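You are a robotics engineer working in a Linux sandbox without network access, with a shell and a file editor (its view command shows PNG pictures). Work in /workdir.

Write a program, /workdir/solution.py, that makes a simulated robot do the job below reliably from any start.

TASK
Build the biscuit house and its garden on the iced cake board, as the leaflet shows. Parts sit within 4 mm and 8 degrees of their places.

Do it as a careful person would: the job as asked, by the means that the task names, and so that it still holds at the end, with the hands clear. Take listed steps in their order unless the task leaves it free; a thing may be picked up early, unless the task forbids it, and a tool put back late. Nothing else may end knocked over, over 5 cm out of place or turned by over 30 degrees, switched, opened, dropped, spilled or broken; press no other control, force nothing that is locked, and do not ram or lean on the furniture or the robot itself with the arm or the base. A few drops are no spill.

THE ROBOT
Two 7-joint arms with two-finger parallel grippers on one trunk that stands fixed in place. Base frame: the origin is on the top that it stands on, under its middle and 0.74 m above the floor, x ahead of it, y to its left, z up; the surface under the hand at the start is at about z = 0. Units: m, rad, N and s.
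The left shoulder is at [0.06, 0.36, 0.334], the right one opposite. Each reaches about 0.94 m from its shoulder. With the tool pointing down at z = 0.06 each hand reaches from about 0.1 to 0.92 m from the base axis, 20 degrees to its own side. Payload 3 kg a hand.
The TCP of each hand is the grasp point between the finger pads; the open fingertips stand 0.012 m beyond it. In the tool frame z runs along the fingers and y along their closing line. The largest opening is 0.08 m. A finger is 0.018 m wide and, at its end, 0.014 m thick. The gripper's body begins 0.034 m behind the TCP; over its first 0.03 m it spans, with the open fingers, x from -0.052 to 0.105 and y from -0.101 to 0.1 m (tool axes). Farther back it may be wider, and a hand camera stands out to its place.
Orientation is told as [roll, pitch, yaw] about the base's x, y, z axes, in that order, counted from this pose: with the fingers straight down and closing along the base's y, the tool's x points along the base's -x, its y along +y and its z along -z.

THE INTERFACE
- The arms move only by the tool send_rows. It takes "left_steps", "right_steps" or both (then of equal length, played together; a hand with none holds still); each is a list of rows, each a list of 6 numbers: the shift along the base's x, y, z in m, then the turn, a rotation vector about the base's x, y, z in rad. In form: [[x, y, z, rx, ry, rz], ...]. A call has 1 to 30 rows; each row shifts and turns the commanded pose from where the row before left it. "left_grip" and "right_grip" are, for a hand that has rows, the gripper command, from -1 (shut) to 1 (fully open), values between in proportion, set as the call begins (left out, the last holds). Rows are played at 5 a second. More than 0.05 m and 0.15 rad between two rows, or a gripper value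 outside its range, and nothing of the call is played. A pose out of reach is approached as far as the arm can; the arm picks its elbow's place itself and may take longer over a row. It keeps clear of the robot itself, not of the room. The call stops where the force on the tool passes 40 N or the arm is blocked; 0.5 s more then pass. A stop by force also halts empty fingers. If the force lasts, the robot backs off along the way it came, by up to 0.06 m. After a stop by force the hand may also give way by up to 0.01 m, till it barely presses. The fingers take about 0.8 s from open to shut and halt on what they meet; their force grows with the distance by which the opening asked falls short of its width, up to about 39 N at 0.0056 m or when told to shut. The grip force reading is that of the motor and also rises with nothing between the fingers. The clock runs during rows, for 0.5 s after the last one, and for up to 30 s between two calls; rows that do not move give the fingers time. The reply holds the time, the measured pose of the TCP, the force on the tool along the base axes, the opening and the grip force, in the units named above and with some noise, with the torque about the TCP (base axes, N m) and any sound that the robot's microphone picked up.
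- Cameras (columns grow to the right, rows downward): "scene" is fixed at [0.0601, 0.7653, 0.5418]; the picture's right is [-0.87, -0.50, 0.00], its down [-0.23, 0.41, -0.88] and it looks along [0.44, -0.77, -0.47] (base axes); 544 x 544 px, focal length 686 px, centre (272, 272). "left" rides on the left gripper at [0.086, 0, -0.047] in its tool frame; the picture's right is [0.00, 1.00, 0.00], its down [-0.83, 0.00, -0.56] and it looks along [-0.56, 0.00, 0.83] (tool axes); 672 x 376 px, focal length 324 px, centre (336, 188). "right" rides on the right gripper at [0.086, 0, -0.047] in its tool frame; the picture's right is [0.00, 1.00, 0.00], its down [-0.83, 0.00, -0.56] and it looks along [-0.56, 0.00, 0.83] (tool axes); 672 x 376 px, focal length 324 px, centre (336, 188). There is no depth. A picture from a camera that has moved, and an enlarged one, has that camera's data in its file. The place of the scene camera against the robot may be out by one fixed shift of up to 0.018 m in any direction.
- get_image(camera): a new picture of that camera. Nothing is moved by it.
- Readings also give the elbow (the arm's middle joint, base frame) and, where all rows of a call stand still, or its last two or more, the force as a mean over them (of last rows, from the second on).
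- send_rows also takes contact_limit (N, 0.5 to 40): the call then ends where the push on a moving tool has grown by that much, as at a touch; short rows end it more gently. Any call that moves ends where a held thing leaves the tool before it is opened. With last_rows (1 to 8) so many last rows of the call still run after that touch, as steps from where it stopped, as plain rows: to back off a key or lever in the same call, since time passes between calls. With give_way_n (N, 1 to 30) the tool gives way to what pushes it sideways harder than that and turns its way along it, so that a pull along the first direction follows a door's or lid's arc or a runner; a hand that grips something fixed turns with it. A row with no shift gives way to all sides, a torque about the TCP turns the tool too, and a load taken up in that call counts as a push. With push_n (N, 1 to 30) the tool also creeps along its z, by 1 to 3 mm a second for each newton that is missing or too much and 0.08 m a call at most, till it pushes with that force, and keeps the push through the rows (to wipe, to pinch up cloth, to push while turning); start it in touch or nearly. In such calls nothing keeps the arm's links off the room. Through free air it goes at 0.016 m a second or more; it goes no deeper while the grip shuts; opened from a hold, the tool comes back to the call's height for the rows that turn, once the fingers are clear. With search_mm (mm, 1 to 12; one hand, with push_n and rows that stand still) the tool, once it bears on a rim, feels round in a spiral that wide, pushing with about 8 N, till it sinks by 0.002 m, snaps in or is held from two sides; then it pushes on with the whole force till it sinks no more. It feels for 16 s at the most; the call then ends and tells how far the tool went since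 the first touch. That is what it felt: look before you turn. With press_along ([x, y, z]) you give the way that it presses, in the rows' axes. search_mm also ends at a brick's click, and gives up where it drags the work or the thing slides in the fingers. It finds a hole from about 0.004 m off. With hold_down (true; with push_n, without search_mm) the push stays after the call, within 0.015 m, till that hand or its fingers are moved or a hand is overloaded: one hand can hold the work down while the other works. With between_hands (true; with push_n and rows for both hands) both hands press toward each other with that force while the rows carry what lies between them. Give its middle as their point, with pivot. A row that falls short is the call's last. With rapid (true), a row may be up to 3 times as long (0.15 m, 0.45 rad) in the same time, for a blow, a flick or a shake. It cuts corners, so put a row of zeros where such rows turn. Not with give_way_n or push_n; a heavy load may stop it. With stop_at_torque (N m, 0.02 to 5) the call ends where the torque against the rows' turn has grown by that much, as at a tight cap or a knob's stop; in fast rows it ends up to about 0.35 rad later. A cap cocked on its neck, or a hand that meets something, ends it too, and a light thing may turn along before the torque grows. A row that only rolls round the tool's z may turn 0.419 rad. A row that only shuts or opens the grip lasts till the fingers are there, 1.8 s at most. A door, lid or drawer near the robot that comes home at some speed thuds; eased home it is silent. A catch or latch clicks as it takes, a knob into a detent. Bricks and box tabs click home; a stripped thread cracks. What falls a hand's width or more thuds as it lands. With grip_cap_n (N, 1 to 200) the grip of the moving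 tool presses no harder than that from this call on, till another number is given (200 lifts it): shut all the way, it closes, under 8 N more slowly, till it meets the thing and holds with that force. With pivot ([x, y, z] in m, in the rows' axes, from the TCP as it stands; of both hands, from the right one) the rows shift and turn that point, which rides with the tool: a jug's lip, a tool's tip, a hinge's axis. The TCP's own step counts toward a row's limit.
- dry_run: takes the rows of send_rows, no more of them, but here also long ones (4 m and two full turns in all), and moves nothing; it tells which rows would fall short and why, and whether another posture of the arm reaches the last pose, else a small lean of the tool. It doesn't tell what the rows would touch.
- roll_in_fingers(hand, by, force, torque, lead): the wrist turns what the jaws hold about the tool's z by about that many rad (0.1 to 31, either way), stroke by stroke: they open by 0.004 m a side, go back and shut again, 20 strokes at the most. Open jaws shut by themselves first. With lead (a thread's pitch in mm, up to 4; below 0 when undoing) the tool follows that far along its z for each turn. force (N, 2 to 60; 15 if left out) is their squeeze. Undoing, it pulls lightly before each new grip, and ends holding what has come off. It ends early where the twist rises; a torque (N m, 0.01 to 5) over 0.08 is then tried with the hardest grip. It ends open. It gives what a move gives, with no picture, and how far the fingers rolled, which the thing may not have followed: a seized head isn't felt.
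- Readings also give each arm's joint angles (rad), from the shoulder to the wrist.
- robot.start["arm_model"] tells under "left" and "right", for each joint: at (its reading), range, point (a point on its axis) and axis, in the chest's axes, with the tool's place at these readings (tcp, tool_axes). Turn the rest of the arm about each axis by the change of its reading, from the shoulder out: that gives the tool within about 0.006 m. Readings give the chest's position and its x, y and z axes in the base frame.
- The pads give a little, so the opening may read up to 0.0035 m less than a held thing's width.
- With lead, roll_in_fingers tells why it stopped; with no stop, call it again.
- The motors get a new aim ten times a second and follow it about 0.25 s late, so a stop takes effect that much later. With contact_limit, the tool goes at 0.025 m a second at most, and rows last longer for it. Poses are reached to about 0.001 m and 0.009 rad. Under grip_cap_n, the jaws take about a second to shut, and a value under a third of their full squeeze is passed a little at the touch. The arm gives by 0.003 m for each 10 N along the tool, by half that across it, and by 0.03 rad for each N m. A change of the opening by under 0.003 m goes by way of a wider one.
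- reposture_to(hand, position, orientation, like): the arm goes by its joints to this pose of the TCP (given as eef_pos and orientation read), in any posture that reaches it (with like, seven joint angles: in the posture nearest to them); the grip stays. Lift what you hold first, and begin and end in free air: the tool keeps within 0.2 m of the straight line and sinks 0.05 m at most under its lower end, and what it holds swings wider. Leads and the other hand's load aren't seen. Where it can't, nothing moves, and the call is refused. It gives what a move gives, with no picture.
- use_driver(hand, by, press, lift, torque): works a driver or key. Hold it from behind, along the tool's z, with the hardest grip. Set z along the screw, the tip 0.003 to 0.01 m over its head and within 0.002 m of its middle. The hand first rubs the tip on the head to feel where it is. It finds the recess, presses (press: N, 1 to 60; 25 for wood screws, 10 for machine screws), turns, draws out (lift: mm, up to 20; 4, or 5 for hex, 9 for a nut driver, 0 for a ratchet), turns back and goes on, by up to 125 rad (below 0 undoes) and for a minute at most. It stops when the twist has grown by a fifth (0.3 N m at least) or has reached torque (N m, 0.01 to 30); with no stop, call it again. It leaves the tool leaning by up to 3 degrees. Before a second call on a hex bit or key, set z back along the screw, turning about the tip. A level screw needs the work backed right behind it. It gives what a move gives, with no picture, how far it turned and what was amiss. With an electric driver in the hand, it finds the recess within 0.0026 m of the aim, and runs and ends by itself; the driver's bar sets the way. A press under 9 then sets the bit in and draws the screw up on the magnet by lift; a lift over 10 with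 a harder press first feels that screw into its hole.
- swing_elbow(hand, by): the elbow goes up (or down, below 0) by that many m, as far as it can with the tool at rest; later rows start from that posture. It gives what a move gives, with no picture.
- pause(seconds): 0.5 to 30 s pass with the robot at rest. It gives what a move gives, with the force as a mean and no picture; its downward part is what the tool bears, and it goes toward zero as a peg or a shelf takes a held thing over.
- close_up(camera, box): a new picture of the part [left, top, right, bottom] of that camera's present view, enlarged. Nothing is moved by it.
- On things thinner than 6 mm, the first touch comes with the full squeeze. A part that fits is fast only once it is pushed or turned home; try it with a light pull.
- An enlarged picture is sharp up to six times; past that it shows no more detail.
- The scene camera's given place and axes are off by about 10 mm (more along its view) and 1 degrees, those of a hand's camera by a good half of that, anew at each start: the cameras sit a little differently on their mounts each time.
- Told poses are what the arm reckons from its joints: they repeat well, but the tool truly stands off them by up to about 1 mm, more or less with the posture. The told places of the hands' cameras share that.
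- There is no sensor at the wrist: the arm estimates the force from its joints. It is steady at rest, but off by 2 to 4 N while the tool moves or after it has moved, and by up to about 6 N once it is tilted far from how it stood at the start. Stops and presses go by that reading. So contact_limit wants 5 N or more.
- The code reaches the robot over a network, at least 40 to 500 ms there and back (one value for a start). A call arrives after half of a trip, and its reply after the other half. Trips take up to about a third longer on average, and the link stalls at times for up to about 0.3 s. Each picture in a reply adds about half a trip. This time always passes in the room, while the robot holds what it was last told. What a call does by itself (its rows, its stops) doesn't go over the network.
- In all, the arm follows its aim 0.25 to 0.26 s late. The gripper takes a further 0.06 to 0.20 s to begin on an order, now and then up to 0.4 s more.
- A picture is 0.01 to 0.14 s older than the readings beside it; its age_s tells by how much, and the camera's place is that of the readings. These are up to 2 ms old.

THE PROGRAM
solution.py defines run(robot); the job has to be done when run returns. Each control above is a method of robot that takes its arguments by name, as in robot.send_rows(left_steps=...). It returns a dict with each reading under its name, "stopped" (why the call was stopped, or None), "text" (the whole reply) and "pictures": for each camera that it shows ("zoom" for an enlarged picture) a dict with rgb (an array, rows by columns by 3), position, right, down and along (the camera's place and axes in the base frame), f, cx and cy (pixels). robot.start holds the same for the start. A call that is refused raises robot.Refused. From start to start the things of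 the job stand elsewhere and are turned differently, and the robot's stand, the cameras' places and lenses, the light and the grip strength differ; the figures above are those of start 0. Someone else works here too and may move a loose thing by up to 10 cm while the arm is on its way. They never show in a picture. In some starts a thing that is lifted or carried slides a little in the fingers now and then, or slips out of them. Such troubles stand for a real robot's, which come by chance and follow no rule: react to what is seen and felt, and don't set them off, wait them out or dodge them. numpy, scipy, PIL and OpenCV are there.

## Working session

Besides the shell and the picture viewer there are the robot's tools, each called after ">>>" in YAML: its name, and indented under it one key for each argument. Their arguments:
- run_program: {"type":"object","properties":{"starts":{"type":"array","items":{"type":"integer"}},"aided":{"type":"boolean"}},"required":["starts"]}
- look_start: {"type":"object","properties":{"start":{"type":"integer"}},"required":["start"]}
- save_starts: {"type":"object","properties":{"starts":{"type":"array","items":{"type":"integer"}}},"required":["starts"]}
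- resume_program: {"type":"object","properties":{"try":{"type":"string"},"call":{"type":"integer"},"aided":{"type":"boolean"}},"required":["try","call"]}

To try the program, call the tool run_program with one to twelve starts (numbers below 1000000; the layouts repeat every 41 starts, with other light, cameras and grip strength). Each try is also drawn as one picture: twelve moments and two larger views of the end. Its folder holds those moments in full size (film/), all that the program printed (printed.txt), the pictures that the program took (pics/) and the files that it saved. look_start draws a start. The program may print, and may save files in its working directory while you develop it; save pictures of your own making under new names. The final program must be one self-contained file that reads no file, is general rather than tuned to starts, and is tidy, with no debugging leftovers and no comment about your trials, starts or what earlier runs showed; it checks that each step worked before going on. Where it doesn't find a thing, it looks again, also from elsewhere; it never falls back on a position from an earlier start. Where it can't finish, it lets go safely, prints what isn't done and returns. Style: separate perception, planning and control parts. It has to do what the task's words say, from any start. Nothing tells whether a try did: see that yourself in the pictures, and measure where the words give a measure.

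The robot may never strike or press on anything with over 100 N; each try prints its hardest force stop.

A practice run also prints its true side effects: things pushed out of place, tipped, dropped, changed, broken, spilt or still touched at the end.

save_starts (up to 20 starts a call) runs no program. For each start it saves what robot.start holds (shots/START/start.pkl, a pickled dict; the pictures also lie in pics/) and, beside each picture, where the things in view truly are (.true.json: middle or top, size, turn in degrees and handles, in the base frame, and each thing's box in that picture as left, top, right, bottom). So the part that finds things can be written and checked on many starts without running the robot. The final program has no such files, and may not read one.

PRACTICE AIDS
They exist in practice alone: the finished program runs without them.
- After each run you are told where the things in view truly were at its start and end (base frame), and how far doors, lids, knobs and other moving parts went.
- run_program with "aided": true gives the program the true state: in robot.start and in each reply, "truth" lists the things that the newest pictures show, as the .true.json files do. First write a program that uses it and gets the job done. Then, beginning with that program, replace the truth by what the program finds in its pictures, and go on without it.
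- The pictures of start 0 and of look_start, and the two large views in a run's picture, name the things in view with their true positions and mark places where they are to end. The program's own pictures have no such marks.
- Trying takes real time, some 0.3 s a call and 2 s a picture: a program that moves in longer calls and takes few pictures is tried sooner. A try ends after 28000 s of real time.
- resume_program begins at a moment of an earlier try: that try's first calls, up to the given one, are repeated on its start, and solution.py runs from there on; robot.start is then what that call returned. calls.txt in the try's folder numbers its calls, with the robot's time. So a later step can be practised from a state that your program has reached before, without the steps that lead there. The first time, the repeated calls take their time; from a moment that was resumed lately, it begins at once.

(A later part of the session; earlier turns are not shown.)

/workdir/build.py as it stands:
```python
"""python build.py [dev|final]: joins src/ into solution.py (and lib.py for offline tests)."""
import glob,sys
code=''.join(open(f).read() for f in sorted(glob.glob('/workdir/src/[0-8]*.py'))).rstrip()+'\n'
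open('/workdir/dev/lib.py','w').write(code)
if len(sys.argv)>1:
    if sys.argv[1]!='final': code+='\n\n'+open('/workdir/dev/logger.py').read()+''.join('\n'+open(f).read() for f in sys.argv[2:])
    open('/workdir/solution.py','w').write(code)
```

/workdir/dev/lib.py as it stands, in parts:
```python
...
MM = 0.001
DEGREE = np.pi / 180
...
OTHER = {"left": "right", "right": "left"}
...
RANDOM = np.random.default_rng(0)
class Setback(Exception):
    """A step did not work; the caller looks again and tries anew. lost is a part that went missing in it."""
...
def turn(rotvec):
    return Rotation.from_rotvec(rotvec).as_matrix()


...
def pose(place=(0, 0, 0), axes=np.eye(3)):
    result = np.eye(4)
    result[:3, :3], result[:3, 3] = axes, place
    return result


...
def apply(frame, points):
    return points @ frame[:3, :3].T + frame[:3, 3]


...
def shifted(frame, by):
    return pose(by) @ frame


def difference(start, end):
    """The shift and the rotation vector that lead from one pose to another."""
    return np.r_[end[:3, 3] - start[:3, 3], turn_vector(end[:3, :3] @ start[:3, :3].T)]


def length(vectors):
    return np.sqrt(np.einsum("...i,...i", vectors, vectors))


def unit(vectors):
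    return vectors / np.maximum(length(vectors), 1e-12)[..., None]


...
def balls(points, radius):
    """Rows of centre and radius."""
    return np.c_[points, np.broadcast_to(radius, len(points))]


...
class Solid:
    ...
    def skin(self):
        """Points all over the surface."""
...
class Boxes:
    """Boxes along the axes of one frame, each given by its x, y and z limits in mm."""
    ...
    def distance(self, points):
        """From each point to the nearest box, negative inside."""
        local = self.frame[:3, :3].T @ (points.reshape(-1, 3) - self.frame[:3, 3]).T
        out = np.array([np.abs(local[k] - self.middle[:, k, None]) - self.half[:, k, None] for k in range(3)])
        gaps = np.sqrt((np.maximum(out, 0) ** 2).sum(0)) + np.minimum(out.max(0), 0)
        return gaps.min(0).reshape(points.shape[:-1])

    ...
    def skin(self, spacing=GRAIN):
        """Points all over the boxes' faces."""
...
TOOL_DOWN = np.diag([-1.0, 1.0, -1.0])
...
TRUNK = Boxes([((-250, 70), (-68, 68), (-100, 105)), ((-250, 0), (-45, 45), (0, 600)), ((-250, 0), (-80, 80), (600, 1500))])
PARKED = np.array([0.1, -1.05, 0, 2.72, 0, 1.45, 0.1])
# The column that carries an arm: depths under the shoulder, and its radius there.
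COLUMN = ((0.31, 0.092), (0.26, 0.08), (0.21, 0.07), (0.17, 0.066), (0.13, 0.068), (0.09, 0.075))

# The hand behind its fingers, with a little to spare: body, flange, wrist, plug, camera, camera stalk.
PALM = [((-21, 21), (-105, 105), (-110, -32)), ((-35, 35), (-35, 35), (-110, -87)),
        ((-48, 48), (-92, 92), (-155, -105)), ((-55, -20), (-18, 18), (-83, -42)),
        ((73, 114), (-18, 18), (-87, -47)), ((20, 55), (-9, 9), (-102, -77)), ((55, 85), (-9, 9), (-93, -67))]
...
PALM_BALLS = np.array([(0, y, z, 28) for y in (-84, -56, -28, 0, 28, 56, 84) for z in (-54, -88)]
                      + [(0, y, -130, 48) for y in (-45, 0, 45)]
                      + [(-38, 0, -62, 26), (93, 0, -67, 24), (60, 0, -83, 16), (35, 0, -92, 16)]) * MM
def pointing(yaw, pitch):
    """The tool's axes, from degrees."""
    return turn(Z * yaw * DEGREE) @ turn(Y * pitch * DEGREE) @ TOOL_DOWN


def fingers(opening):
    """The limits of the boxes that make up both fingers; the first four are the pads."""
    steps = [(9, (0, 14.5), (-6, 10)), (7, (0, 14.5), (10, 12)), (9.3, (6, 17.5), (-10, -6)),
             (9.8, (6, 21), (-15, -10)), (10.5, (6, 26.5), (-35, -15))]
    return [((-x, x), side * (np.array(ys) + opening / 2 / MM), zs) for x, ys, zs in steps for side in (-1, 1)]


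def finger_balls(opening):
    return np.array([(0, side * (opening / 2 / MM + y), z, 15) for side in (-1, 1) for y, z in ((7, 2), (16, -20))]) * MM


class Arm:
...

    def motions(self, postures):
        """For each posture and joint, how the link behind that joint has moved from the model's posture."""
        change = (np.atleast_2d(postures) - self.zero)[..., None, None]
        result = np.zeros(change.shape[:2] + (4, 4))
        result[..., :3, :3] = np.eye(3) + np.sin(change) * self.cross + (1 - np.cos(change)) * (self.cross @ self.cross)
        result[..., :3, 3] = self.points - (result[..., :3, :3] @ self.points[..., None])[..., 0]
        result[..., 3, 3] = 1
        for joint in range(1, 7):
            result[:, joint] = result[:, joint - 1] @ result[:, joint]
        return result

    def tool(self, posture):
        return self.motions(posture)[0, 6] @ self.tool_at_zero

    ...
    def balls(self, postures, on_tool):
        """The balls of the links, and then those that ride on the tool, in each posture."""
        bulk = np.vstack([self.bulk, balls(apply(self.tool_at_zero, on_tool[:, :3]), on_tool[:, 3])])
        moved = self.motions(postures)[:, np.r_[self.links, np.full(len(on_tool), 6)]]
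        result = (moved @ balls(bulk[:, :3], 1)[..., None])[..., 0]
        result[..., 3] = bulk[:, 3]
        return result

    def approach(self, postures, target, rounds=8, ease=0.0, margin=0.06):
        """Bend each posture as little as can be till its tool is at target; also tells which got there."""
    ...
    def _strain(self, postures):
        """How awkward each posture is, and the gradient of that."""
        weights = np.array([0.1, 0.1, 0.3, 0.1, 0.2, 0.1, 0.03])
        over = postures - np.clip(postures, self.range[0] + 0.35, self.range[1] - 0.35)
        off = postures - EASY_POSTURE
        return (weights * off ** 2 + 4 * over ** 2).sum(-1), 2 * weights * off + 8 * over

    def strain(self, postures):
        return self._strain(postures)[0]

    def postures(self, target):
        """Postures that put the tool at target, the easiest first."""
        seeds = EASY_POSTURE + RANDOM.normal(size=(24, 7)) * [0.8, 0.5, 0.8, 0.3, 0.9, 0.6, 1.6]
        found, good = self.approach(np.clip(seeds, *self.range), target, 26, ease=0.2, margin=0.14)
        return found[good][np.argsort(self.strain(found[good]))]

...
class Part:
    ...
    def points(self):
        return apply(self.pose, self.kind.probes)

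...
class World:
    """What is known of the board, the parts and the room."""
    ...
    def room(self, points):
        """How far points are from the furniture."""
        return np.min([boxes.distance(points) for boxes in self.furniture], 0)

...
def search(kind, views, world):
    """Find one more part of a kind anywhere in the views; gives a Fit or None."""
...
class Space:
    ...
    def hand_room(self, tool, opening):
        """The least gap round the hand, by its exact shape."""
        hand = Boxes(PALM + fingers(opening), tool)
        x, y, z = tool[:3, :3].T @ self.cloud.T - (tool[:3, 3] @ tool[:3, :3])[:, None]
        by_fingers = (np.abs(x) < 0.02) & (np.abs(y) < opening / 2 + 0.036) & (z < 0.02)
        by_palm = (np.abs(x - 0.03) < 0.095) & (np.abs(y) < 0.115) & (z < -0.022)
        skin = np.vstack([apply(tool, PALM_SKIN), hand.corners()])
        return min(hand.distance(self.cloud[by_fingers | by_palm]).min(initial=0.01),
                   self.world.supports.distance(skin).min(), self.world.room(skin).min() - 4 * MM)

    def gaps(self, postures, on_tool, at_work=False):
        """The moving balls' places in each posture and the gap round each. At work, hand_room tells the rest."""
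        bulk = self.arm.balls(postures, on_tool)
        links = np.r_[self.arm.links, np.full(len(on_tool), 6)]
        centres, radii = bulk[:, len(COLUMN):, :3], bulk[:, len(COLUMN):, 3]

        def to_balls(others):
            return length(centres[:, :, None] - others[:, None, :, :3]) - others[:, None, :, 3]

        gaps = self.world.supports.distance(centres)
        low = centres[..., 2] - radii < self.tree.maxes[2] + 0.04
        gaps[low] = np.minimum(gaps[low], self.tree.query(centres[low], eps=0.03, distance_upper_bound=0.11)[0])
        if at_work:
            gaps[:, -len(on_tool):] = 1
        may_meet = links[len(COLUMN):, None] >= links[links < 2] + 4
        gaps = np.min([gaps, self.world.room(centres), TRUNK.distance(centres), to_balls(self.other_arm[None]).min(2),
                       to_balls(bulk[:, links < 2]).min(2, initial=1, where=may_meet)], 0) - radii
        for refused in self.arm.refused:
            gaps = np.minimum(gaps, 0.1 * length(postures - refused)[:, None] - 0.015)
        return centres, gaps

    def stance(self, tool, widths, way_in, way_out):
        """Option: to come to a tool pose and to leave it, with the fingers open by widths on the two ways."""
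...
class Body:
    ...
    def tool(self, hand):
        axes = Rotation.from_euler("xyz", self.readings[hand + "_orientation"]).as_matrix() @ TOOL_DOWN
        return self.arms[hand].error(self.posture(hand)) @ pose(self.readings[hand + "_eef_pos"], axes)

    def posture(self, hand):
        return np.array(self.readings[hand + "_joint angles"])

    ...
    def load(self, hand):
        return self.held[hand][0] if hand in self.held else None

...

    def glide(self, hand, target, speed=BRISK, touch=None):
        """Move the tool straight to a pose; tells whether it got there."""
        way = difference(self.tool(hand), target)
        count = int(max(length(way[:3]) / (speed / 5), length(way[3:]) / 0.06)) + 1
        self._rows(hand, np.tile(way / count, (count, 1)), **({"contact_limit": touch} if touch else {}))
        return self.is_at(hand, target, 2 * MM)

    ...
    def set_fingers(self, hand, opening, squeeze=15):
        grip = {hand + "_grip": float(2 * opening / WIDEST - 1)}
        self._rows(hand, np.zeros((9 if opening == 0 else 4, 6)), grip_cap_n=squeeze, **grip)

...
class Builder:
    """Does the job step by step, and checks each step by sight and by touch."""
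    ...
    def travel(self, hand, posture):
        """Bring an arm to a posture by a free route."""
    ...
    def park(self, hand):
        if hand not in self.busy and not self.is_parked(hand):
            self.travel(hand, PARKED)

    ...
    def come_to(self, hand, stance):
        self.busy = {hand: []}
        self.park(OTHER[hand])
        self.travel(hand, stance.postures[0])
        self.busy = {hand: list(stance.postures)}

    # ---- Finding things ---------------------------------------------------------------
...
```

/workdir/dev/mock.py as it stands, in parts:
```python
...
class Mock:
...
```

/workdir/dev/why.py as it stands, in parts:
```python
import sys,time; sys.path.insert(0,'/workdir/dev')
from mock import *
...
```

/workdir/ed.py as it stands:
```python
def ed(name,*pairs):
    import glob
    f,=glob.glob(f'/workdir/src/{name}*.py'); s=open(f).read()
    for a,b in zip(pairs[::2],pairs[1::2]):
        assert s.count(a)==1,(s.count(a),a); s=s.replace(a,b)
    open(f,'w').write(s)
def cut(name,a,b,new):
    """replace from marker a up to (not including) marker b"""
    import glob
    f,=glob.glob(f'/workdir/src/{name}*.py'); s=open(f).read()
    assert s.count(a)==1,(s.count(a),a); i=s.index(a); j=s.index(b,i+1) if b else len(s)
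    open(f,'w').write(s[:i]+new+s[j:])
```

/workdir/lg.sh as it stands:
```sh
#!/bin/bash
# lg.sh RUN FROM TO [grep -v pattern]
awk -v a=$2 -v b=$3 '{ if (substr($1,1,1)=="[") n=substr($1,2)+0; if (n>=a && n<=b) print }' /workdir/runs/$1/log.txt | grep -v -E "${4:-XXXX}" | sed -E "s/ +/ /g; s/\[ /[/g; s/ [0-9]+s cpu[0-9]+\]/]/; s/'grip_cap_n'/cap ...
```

```bash
cd /workdir && grep -E "^0.2[024]? -0.34" runs/015_start11/probe.txt | cut -c1-1100; cat > /tmp/r.py <<'E'
import sys; sys.path.insert(0,'/workdir/dev')
from why import *
np.set_printoptions(suppress=True,linewidth=200,precision=3)
b=Builder(Mock(11)); L,R=b.body.arms['left'],b.body.arms['right']; print(R.points[0],R.zero)
def rep(arm,q,T,qo):
    q=arm.approach(np.array([q]),T,20)[0][0]; o=(L if arm is R else R); B=arm.balls(q,PALM_BALLS)[0]; O=R.balls(q if arm is R else qo,PALM_BALLS)[0][:13 if arm is R else None]
    G=length(B[15:,None,:3]-O[:,:3])-B[15:,None,3]-O[:,3]
    hb=Boxes(PALM+fingers(.03),T).distance(O[:,:3])-O[:,3]
    print(q.round(2),[(int(i//G.shape[1]+15),int(i%G.shape[1]),round(G.ravel()[i]*1e3)) for i in np.argsort(G.ravel())[:5]],(hb[:9]*1e3).round())
E_=lambda p,o:pose(p,Rotation.from_euler('xyz',o).as_matrix()@TOOL_DOWN)
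rep(R,[0.51,0.24,-0.67,2.83,-2.66,-0.43,-0.29],E_([0.2026,-0.3394,0.0622],[0,-0.26,2.791]),None)
ql=[.9,.5,.4,2.2,-.3,0,-.2]
rep(L,ql,E_([0.2166,-0.3475,0.0623],[-0.026,0.485,-0.469]),PARKED)
for p in ((.2,-.34,.06),(.2,-.34,.1),(.22,-.34,.01),(.18,-.3,.1),(.2,-.3,.01)): rep(L,ql,pose(p,pointing(-27,28)),R.zero)
E
python /tmp/r.py;  ./lg.sh 013_start11 566 574 view 160
```

```text
0.2 -0.34 {'stopped': None, 'text': "left hand would fall short: row 5, 6, 7, 8, 9, 10 (row 5: the arm would meet the robot's body; short by 0.005 m and 0.0 rad; no clear posture reaches the last pose from here; it does with the tool turned by [-0.419, 0.209, 0.244] rad about the base axes)", 'left hand would fall short': "row 5, 6, 7, 8, 9, 10 (row 5: the arm would meet the robot's body; short by 0.005 m and 0.0 rad; no clear posture reaches the last pose from here; it does with the tool turned by [-0.419, 0.209, 0.244] rad about the base axes)", 'truth': [{'name': 'biscuit wall', 'centre': [0.24, 0.085, 0.039], 'size': [0.124, 0.006, 0.058], 'yaw': -90.0, 'tilt': 0, 'foot_top_z': [0.01, 0.068]}, {'name': 'biscuit roof', 'centre': [0.332, 0.085, 0.045], 'size': [0.134, 0.006, 0.07], 'yaw': -90.0, 'tilt': 0, 'foot_top_z': [0.01, 0.08]}, {'name': 'biscuit gable', 'centre': [0.424, 0.085, 0.06], 'size': [0.132, 0.006, 0.1], 'yaw': -90.0, 'tilt': 0, 'foot_top_z': [0.01, 0.11]}, {'name': 'biscuit fence', 'centre': [0.36, -0.44, 0.027], 'size': [0.07, 0.006, 0.034], 'yaw': -90.0, 'tilt': 
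0.22 -0.34 {'stopped': None, 'text': 'every row is in reach', 'every row is in reach': '', 'truth': [{'name': 'biscuit wall', 'centre': [0.24, 0.085, 0.039], 'size': [0.124, 0.006, 0.058], 'yaw': -90.0, 'tilt': 0, 'foot_top_z': [0.01, 0.068]}, {'name': 'biscuit roof', 'centre': [0.332, 0.085, 0.045], 'size': [0.134, 0.006, 0.07], 'yaw': -90.0, 'tilt': 0, 'foot_top_z': [0.01, 0.08]}, {'name': 'biscuit gable', 'centre': [0.424, 0.085, 0.06], 'size': [0.132, 0.006, 0.1], 'yaw': -90.0, 'tilt': 0, 'foot_top_z': [0.01, 0.11]}, {'name': 'biscuit fence', 'centre': [0.36, -0.44, 0.027], 'size': [0.07, 0.006, 0.034], 'yaw': -90.0, 'tilt': 0, 'foot_top_z': [0.01, 0.044]}, {'name': 'short tree half', 'centre': [0.415, -0.44, 0.034], 'size': [0.056, 0.006, 0.048], 'yaw': -90.0, 'tilt': 0, 'foot_top_z': [0.01, 0.058]}, {'name': 'tall tree half', 'centre': [0.47, -0.44, 0.048], 'size': [0.056, 0.006, 0.075], 'yaw': -90.0, 'tilt': 0, 'foot_top_z': [0.01, 0.085]}, {'name': 'biscuit wall', 'centre': [0.286, 0.085, 0.039], 'size': [0.124, 0.006, 0.058], 'yaw': -90.0, 'tilt': 0, 'foot_top_z': [0.01, 0.0
0.24 -0.34 {'stopped': None, 'text': 'left hand would fall short: row 1 (row 1: the arm would meet the other arm; short by 0.007 m and 0.017 rad; another posture of the arm reaches the last pose)', 'left hand would fall short': 'row 1 (row 1: the arm would meet the other arm; short by 0.007 m and 0.017 rad; another posture of the arm reaches the last pose)', 'truth': [{'name': 'biscuit wall', 'centre': [0.24, 0.085, 0.039], 'size': [0.124, 0.006, 0.058], 'yaw': -90.0, 'tilt': 0, 'foot_top_z': [0.01, 0.068]}, {'name': 'biscuit roof', 'centre': [0.332, 0.085, 0.045], 'size': [0.134, 0.006, 0.07], 'yaw': -90.0, 'tilt': 0, 'foot_top_z': [0.01, 0.08]}, {'name': 'biscuit gable', 'centre': [0.424,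 0.085, 0.06], 'size': [0.132, 0.006, 0.1], 'yaw': -90.0, 'tilt': 0, 'foot_top_z': [0.01, 0.11]}, {'name': 'biscuit fence', 'centre': [0.36, -0.44, 0.027], 'size': [0.07, 0.006, 0.034], 'yaw': -90.0, 'tilt': 0, 'foot_top_z': [0.01, 0.044]}, {'name': 'short tree half', 'centre': [0.415, -0.44, 0.034], 'size': [0.056, 0.006, 0.048], 'yaw': -90.0, 'tilt': 0, 'foot_top_z': [0.01, 0.058]}, {'name': 'tal
[ 0.06  -0.36   0.334] [-0.367 -0.812 -0.038  2.712 -0.029  1.242 -0.385]
[ 0.4   0.3  -0.6   2.85 -2.54 -0.37 -0.44] [(41, 2, 30), (41, 1, 33), (41, 3, 38), (34, 1, 39), (36, 1, 39)] [ 34.  27.  29.  40.  43.  46.  60.  88. 123.]
[1.15 1.19 0.22 0.87 0.16 1.42 0.75] [(19, 8, 22), (42, 3, 28), (20, 7, 30), (42, 2, 31), (42, 4, 32)] [ 45.  39.  22.  20.  28.  37. 102.  98. 104.]
[1.17 1.14 0.21 0.96 0.16 1.39 0.76] [(19, 8, -23), (20, 8, -7), (18, 8, -2), (42, 3, 14), (20, 7, 14)] [ 27.  29.  10.   8.  16.  25. 113.  92.  82.]
[1.15 1.07 0.23 0.99 0.15 1.43 0.78] [(19, 8, -17), (20, 8, -13), (20, 7, 10), (18, 8, 11), (42, 4, 12)] [43. 37. 32. 14.  6.  9. 92. 59. 46.]
[1.17 1.3  0.2  0.79 0.15 1.41 0.73] [(19, 8, 5), (18, 8, 10), (42, 1, 25), (20, 5, 26), (42, 2, 29)] [ 30.  16.  23.  39.  53.  71. 161. 144. 135.]
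[1.12 0.88 0.24 1.35 0.18 1.27 0.76] [(20, 8, -37), (19, 8, -19), (20, 7, 4), (24, 2, 12), (24, 3, 15)] [32. 20.  7. 14. 21. 18. 76. 59. 35.]
[1.13 1.07 0.2  1.24 0.18 1.2  0.7 ] [(19, 8, -7), (20, 8, 9), (18, 8, 11), (24, 0, 12), (20, 5, 16)] [  6.  18.  32.  43.  56.  73. 148. 135. 127.]
[566] repost left [0.83 0.32 0.51 2.37 -0.02 -0.03 -0.28] dq 0.01 [0.4 -0.1 0.6] w 0.025 
[567] repost left [0.69 0.64 0.65 2.01 -0.17 0.55 0.33] dq 0.01 [0.5 -0.1 -0.2] w 0.025 
[568] repost left [0.55 0.95 0.8 1.65 -0.32 1.13 0.94] dq 0.01 [1. 0.3 0.6] w 0.025 
[569] repost left [0.94 1.31 0.73 0.8 -0.33 1.49 0.91] dq 0.01 [0.5 0.4 -0.2] w 0.025 
[571] rows left 6 [-11.7 4.6 -22.7 0.6 1.4 -4.7] -> [0.2166, -0.3475, 0.0623] [-0.026, 0.485, -0.469] F [0.0, -2.4, 1.4] w 0.025 0.0 {'left hand out of reach, a
[572] rows left 29 [-22.3 9.7 -44.5 1.5 3.1 -4.7] {lim: 7} -> [0.2165, -0.3475, 0.0624] [-0.026, 0.485, -0.469] F [-0.8, -1.6, 1.4] w 0.025 0.0 
[573] rows left 4 [0. 0. 0. 0. 0. 0.] {cap: 15, 'left_grip': -0.38} -> [0.2165, -0.3475, 0.0624] [-0.026, 0.485, -0.469] F [-0.5, -2.0, 1.5] w 0.025 0.1 
[574] rows left 14 [27.9 -12.3 57.4 0. 0. 0. ] -> [0.2401, -0.3569, 0.1118] [-0.028, 0.487, -0.476] F [1.2, -2.4, -0.1] w 0.025 0.0 {'left hand out of reach, ap
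```

```bash
cd /workdir && cat > /tmp/probe.py <<'E'
def run(robot):
    import re,pickle
    b=Builder(robot); body=b.body; b.world=World(pose((0.355,-0.205,0.0226))); b.world.parts=list(b.world.slots); D=[]
    b.park('right')
    for h,p in (('left',(0.3,-0.15,0.2)),('right',(0.36,-0.33,0.2))):
        b.park(OTHER[h]); T=pose(p,pointing(0,10)); b.travel(h,body.arms[h].postures(T)[0]); body.set_fingers(h,0.03); T0=body.tool(h); arm=body.arms[h]; n=0
        while n<(260 if h=='left' else 140):
            bear=RANDOM.uniform(0,75) if h=='left' else RANDOM.uniform(-50,50); u=turn(Z*bear*DEGREE)@X
            lean=turn(Z*(bear+RANDOM.uniform(-40,40))*DEGREE)@Y*RANDOM.uniform(10,45)*DEGREE
            T=pose(np.array([0.06,-0.36,RANDOM.uniform(0.015,0.11)])+0.27*u,turn(lean)@pointing(RANDOM.uniform(-170,170),0))
            q=body.posture(h)[None]; d=difference(T0,T); ok=True
            for s in np.linspace(0,1,8)[1:]:
                q,g=arm.approach(q,pose(T0[:3,3]+s*d[:3],turn(s*d[3:])@T0[:3,:3])); ok&=g[0]
            if not ok: continue
            n+=1; r=robot.dry_run(**{h+'_steps':[d.tolist()]+[(-0.01*np.r_[u,0,0,0]).tolist()]*19}); D.append((h,T,u,q[0],r['text']))
    pickle.dump(D,open('probe.pkl','wb'))
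E
python build.py dev /tmp/probe.py
```

```text
(no output)
```

>>> run_program:
  starts: [11]
  aided: true

```text
start 11: the program ran to its end; ended at 52 s after 407 calls; force stops 0; side effects: none; picture: runs/016_start11/film.png
truly, at the start (base frame, m): biscuit wall middle [0.24, 0.085, 0.039], turned -90.0 degrees; biscuit roof middle [0.332, 0.085, 0.045], turned -90.0 degrees; biscuit gable middle [0.424, 0.085, 0.06], turned -90.0 degrees; biscuit fence middle [0.36, -0.44, 0.027], turned -90.0 degrees; short tree half middle [0.415, -0.44, 0.034], turned -90.0 degrees; tall tree half middle [0.47, -0.44, 0.048], turned -90.0 degrees; biscuit wall middle [0.286, 0.085, 0.039], turned -90.0 degrees; biscuit roof middle [0.378, 0.085, 0.045], turned -90.0 degrees; biscuit gable middle [0.47, 0.085, 0.06], turned -90.0 degrees; biscuit fence middle [0.36, -0.545, 0.027], turned -90.0 degrees; short tree half middle [0.415, -0.545, 0.034], turned -90.0 degrees; tall tree half middle [0.47, -0.545, 0.048], turned -90.0 degrees; biscuit door middle [0.305, -0.44, 0.032], turned -90.0 degrees; biscuit chimney middle [0.502, -0.64, 0.021], turned 146.0 degrees; yellow gumdrop middle [0.553, -0.575, 0.01], turned 165.0 degrees; orange gumdrop middle [0.19, -0.336, 0.009], turned -146.0 degrees
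truly, at the end (base frame, m): biscuit wall middle [0.24, 0.085, 0.039], turned -90.0 degrees; biscuit roof middle [0.332, 0.085, 0.045], turned -90.0 degrees; biscuit gable middle [0.424, 0.085, 0.06], turned -90.0 degrees; biscuit fence middle [0.36, -0.44, 0.027], turned -90.0 degrees; short tree half middle [0.415, -0.44, 0.034], turned -90.0 degrees; tall tree half middle [0.47, -0.44, 0.048], turned -90.0 degrees; biscuit wall middle [0.286, 0.085, 0.039], turned -90.0 degrees; biscuit roof middle [0.378, 0.085, 0.045], turned -90.0 degrees; biscuit gable middle [0.47, 0.085, 0.06], turned -90.0 degrees; biscuit fence middle [0.36, -0.545, 0.027], turned -90.0 degrees; short tree half middle [0.415, -0.545, 0.034], turned -90.0 degrees; tall tree half middle [0.47, -0.545, 0.048], turned -90.0 degrees; biscuit door middle [0.305, -0.44, 0.032], turned -90.0 degrees; biscuit chimney middle [0.502, -0.64, 0.021], turned 146.0 degrees; yellow gumdrop middle [0.553, -0.575, 0.01], turned 165.0 degrees; orange gumdrop middle [0.19, -0.336, 0.009], turned -146.0 degrees
```

```bash
cd /workdir && cat > dev/col.py <<'E'
import sys,re,pickle; sys.path.insert(0,'/workdir/dev')
from why import *
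np.set_printoptions(suppress=True,linewidth=200,precision=3)
b=Builder(Mock(11)); A=b.body.arms
D=pickle.load(open('/workdir/runs/016_start11/probe.pkl','rb')); C=collections.Counter(); S=[]; FREE=[]
on=np.vstack([PALM_BALLS,finger_balls(.03)])
for h,T,u,q,t in D:
    m=re.search(r'\(row (\d+): (.*?); short by ([\d.]+)',t)
    C[h,m and m[2],m and m[1]=='1']+=1
    if not m or m[1]=='1': continue
    d=(int(m[1])-1)*.01-float(m[3]); T1=shifted(T,-d*u); q1=A[h].approach(q[None],T1,16)[0][0]
    (S if 'body' in m[2] else FREE).append((h,T1,q1,m[2]))
if __name__=='__main__':
  print(C); O=A['right'].balls(PARKED,on)[0]; G=collections.defaultdict(list)
  for h,T,q,w in S+[f for f in FREE if 'other' in f[3]]:
    B=A[h].balls(q,on)[0]; OO=O if h=='left' else B[:13]
    g=length(B[15:,None,:3]-OO[:,:3])-B[15:,None,3]-OO[:,3]; i,j=np.unravel_index(g.argmin(),g.shape); G[w[-9:],h,int(j)].append((round(g.min()*1e3),int(i+15)))
  for k in sorted(G): print(k,' '.join('%d(%d)'%x for x in sorted(G[k])))
E
python dev/col.py
```

```text
Counter({('left', "the arm would meet the robot's body", False): 225, ('right', "the arm would meet the robot's body", False): 65, ('right', 'joint 4 at its end (1 is at the shoulder)', False): 60, ('left', 'the arm would meet the other arm', False): 35, ('right', 'joint 2, 4 at its end (1 is at the shoulder)', False): 12, ('right', 'joint 4, 7 at its end (1 is at the shoulder)', False): 3})
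("ot's body", 'left', 0) 4(47) 4(47) 6(45) 9(47) 10(47) 11(45) 12(45) 13(24) 13(45) 13(45) 13(45) 14(45) 14(47) 14(47) 15(45) 15(45) 15(47) 16(45) 16(45) 16(45) 16(45) 16(45) 16(45) 18(47) 19(45) 19(45) 20(45) 20(47) 21(47) 22(45) 22(47) 24(45) 30(45) 36(45)
("ot's body", 'left', 1) 18(24) 19(24) 20(24) 20(41) 20(41) 21(24) 21(24) 21(41) 21(41) 21(41) 22(24) 22(24) 22(36) 23(24) 23(24) 23(24) 23(24) 23(24) 23(36) 23(41) 23(42) 24(24) 24(36) 24(42) 24(42) 25(24) 25(24) 25(24) 25(24) 25(41) 25(41) 25(45) 26(36) 26(42) 27(24) 27(24) 27(24) 27(41) 27(45) 27(45) 27(47) 28(41) 28(47) 29(24) 29(41) 30(24)
("ot's body", 'left', 2) 24(42) 25(24) 25(42) 25(42) 27(24) 27(42) 27(42) 28(24) 28(42) 28(42) 29(24) 29(24) 29(36) 29(41) 30(24) 30(24) 30(24) 30(24) 30(24) 30(24) 30(24) 30(24) 30(24) 30(24) 30(42) 30(42) 30(42) 30(42) 31(24) 31(24) 31(24) 31(24) 31(24) 31(36) 32(24) 32(24) 32(24) 32(42) 32(42) 33(24) 34(24) 34(24) 35(42)
("ot's body", 'left', 3) 13(24) 14(41) 15(24) 15(24) 15(41) 17(24) 24(24) 25(42) 27(42) 28(24) 28(24) 29(36) 30(42) 31(24) 32(24)
("ot's body", 'left', 4) -5(24) -2(24) 14(42) 18(24)
("ot's body", 'left', 5) 20(20) 20(20)
("ot's body", 'left', 8) -18(20) -12(23) -10(20) -5(20) -2(20) 0(20) 0(20) 0(20) 1(20) 1(20) 1(38) 2(20) 2(20) 3(20) 4(20) 4(21) 5(19) 5(20) 5(20) 6(20) 6(20) 6(20) 6(20) 8(20) 8(20) 8(20) 8(20) 9(20) 9(20) 10(20) 10(20) 10(20) 11(20) 11(20) 11(20) 11(20) 11(20) 13(20) 13(20) 14(20) 14(20) 14(20) 14(20) 15(20) 15(20) 16(20) 16(20) 17(19) 17(20) 17(20) 17(20) 19(19) 19(20) 19(20) 20(19) 20(19) 22(20) 22(20) 22(20) 22(20) 23(20) 23(20) 23(20) 24(19) 24(20) 24(20) 25(20) 25(22) 26(20) 26(20) 26(23) 27(20) 27(20) 28(20) 28(22) 29(20) 33(23)
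("ot's body", 'left', 45) 5(22) 25(22) 26(22)
("ot's body", 'left', 47) 25(22)
("ot's body", 'right', 0) 14(47) 25(47) 36(45) 39(47)
("ot's body", 'right', 1) 16(24) 22(36) 26(36)
("ot's body", 'right', 2) 30(36) 30(42)
("ot's body", 'right', 3) 37(42)
("ot's body", 'right', 8) 24(19) 25(19) 26(19)
("ot's body", 'right', 12) 42(15) 42(15) 42(15) 42(15) 42(15) 42(15) 42(15) 42(15) 42(15) 42(15) 42(15) 42(15) 42(15) 42(15) 42(15) 42(15) 42(15) 42(15) 42(15) 42(15) 42(15) 42(15) 42(15) 42(15) 42(15) 42(15) 42(15) 42(15) 42(15) 42(15) 42(15) 42(15) 42(15) 42(15) 42(15) 42(15) 42(15) 42(15) 42(15) 42(15) 42(15) 42(15) 42(15) 42(15) 42(15) 42(15) 42(15) 42(15) 42(15) 42(15) 42(15) 42(15)
('other arm', 'left', 3) -4(42) -3(42)
('other arm', 'left', 4) -12(42) -5(24) -3(42) 1(42)
('other arm', 'left', 8) -72(20) -45(20) -36(20) -29(20) -23(19) -18(20) -16(20) -16(20) -15(20) -14(20) -13(20) -12(20) -12(20) -11(20) -10(20) -10(20) -9(20) -9(20) -9(20) -8(20) -7(20) -6(20) -5(20) -3(20) -2(20) -1(20) 2(20)
('other arm', 'left', 47) -6(20) -3(22)
```

```bash
cd /workdir && cat > /tmp/r.py <<'E'
import sys; sys.path.insert(0,'/workdir/dev')
from col import *
im=np.full((560,1100,3),255,np.uint8)
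sk=Boxes(PALM+fingers(.03)).skin(.006)
for h,T,q,w in S+[f for f in FREE if 'other' in f[3]]:
    if q[3]>2.95: continue
    B=np.vstack([A[h].balls(q,on[:0])[0][15:],balls(apply(T,sk),0)]); d=B[:,:2]-(.06,-.36); r=length(d)-B[:,3]; r[B[:,2]>.42]=9; i=r.argmin(); p=unit(d[i])*r[i]
    col=(0,160,0) if 'other' in w else (255,0,0) if B[i,2]<.07 else (0,0,255) if B[i,2]<.17 else (0,0,0) if B[i,2]<.26 else (200,0,200)
    cv2.circle(im,(int(100+p[0]*2500),int(380-p[1]*2500)),3,col,-1 if i>=9 else 1); cv2.circle(im,(int(600+r[i]*2500),int(540-B[i,2]*1200)),3,col,-1 if i>=9 else 1)
for r in (.06,.08,.1,.12): cv2.circle(im,(100,380),int(r*2500),(200,200,200)); cv2.line(im,(int(600+r*2500),0),(int(600+r*2500),560),(200,200,200))
for z in np.arange(0,.45,.1): cv2.line(im,(600,int(540-z*1200)),(1100,int(540-z*1200)),(200,200,200))
cv2.imwrite('/tmp/a.png',im)
E
python /tmp/r.py
```

```text
(no output)
```

View /tmp/a.png

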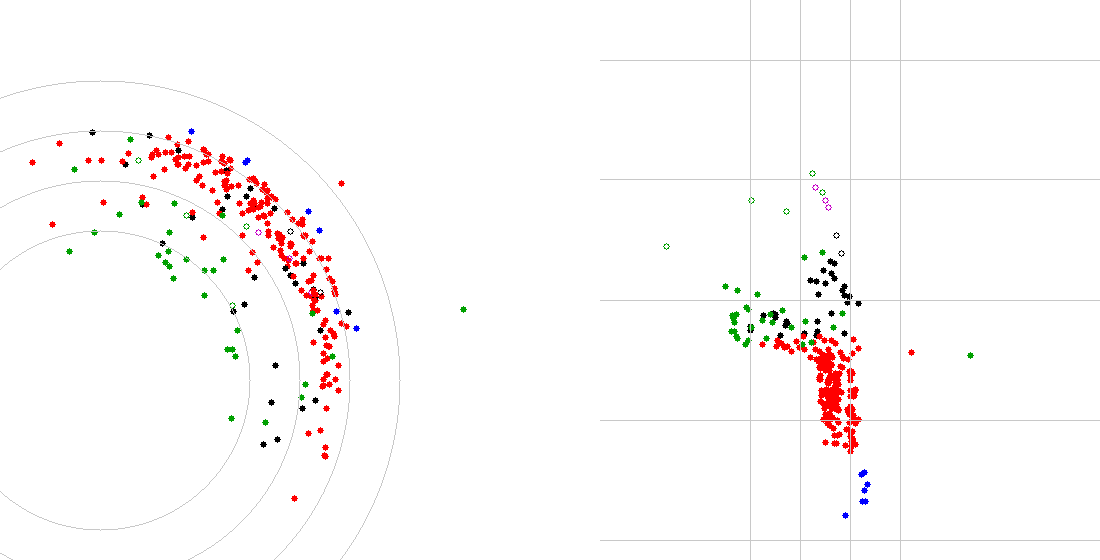

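```bash
cd /workdir && cat > /tmp/e.py <<'E'
from ed import *
ed('20','''# The column that carries an arm: depths under the shoulder, and its radius there.
COLUMN = ((0.31, 0.092), (0.26, 0.08), (0.21, 0.07), (0.17, 0.066), (0.13, 0.068), (0.09, 0.075))
''','''DRUM = (0.104, 0.165)  # radius and height of the room that the robot keeps round the foot of each arm
COLUMN = ((0.17, 0.064), (0.13, 0.066), (0.09, 0.075))  # depths under the shoulder, and the arm's radius there
''',
'''    def motions(self, postures):''','''    def stand_distance(self, points):
        """How far points are from the trunk and from the foot of either arm."""
        out = length(np.abs(points[..., :2] - self.points[0, :2] * (1, 0)) - np.abs(self.points[0, :2] * (0, 1)))
        beyond = np.stack([out, points[..., 2]], -1) - DRUM
        return np.minimum(length(np.maximum(beyond, 0)) + np.minimum(beyond.max(-1), 0), TRUNK.distance(points))

    def motions(self, postures):''',
'''        return self._strain(postures)[0]
''','''        return self._strain(postures)[0] + sum(2 * np.exp(-2 * length(postures - one) ** 2) for one in self.refused)
''')
ed('40','''                   self.world.supports.distance(skin).min(), self.world.room(skin).min() - 4 * MM)''',
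'''                   self.world.supports.distance(skin).min(), self.arm.stand_distance(skin).min(),
                   self.world.room(skin).min() - 4 * MM)''',
'''        gaps = self.world.supports.distance(centres)
''','''        gaps = np.minimum(self.world.supports.distance(centres), self.arm.stand_distance(centres))
''',
'''self.world.room(centres), TRUNK.distance(centres), to_balls''','''self.world.room(centres), to_balls''')
ed('50','''    def glide(self''','''    def can_glide(self, hand, targets):
        """Whether the robot would take the tool from here straight through the poses; if not, the posture is noted."""
        rows = [difference(*leg).tolist() for leg in zip([self.tool(hand)] + targets, targets)]
        if "fall short" not in self.robot.dry_run(**{hand + "_steps": rows})["text"]:
            return True
        self.arms[hand].refused.append(self.arms[hand].approach(self.posture(hand)[None], targets[0])[0][0])
        return False

    def glide(self''')
ed('60','''        self.busy = {hand: list(stance.postures)}
''','''        if not self.body.can_glide(hand, [stance.tool, shifted(stance.tool, stance.way_out)]):
            raise Setback(f"the {hand} arm cannot reach in from here")
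        self.busy = {hand: list(stance.postures)}
''')
E
python - < /tmp/e.py && python build.py && cat >> dev/mock.py <<'E'
Mock.dry_run=lambda s,**a:{'text':''}
E
cat dev/plans.py dev/stress.py; time python dev/plans.py 5 11
```

```text
import sys,time; sys.path.insert(0,'/workdir/dev')
from mock import *
verbose='-v' in sys.argv
e=lambda T:Rotation.from_matrix(T[:3,:3]@TOOL_DOWN).as_euler('xyz',degrees=True).round()
def settle(kind,T,W):
    if kind.is_plate: return T
    t=angle(T[:3,2],Z); want=0 if t<50*DEGREE else 96*DEGREE
    T=about(kind.middle(T),unit(np.cross(T[:3,2],Z))*(t-want))@T; sk=apply(T,kind.skin); return shifted(T,-(sk[:,2]-W.floor(sk)).min()*Z)
def sim(b,tag):
    W=b.world; b.confirm=lambda *a:None
    while places:=b.open_places():
        pl=min(places,key=b.tries.__getitem__)
        if pl.kind in W.missing(): W.parts.append(Part(pl.kind,pl.pose)); continue
        b.tries[pl]+=1; t=time.time(); plan=b.plan(pl) if b.tries[pl]<6 else None
        if not plan:
            p=[p for p in b.spare() if p.kind is pl.kind][0]; print(tag,pl.kind.name,'NO PLAN %.1fs'%(time.time()-t),fmt(p.pose),flush=True); p.pose=pl.pose; continue
        p=plan.part; b.body.held[plan.hand]=p,replace(plan.grip,tool=inverse(p.pose)@plan.taking.tool); st=b.choose_setting(plan); b.body.held.clear()
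        if verbose or not plan.place or time.time()-t>8: print(tag,'%-16s %5s %.1fs'%(p.kind.name,plan.hand,time.time()-t),p.pose[:2,3].round(2),(plan.grip.tool[:3,3]*1e3).round(),'take',e(plan.taking.tool),'set',e(st.tool),'' if plan.place else 'ASIDE %s tilt %.0f'%(st.goal[:3,3].round(3),angle(st.goal[:3,2],Z)/DEGREE),flush=True)
        p.pose=st.goal if plan.place else settle(p.kind,st.goal,W)
if __name__=='__main__':
  for n in [int(a) for a in sys.argv[1:] if a[0]!='-']:
    b=Builder(Mock(n)); b.world=true_world(n); sim(b,n)
import sys; sys.path.insert(0,'/workdir/dev')
from plans import *
from why import setup
rng=np.random.default_rng(int(sys.argv[1]))
for it in range(int(sys.argv[2])):
    n=int(rng.integers(41)); W=true_world(n); loose=[p.kind for p in W.parts if not p.kind.is_plate]
    if not loose: continue
    kind=loose[rng.integers(len(loose))]; idx=[p.kind for p in W.places].index(kind)
    b,W,p=setup(n,kind,idx); tree=cKDTree(W.cloud(p)); b.confirm=lambda *a:None
    while True:
        a=rng.uniform(0,6.28); c=p.middle+rng.uniform(.04,.1)*np.array([np.cos(a),np.sin(a),0]); c[2]=W.floor(c); T=pose(c,turn(Z*rng.uniform(0,6.28))); sk=apply(T,kind.skin)
        if np.ptp(W.floor(sk))==0 and tree.query(sk)[0].min()>.005 and W.room(sk).min()>.005 and length(c[:2]-(.06,-.36))>.11 and length(c[:2])>.09: break
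    p.pose=T; pl=W.places[idx]; log=[]; t=time.time()
    for k in range(4):
        plan=b.plan(pl)
        if not plan: log.append('NOPLAN'); break
        q=plan.part; sp=b.space(plan.hand)
        if not sp.route(PARKED,plan.taking.postures[0],b.body.on_tool(plan.hand)): log.append('NOROUTE')
        b.body.held[plan.hand]=q,replace(plan.grip,tool=inverse(q.pose)@plan.taking.tool); st=b.choose_setting(plan); b.body.held.clear()
        q.pose=st.goal if plan.place else settle(q.kind,st.goal,W)
        if plan.place: break
        log.append('aside '+q.kind.name)
    print(n,kind.name,c.round(3),(c-W.board[:3,3])[:2].round(3),'%.0fs'%(time.time()-t),*log,flush=True)
5 chimney NO PLAN 23.7s [  94. -238.   -0.] [  0.   0. -80.]
11 orange gumdrop NO PLAN 39.0s [ 194.5 -342.7   13.9] [ 122.    0. -146.]
real	1m39.015s
user	1m35.516s
sys	0m3.567s
```

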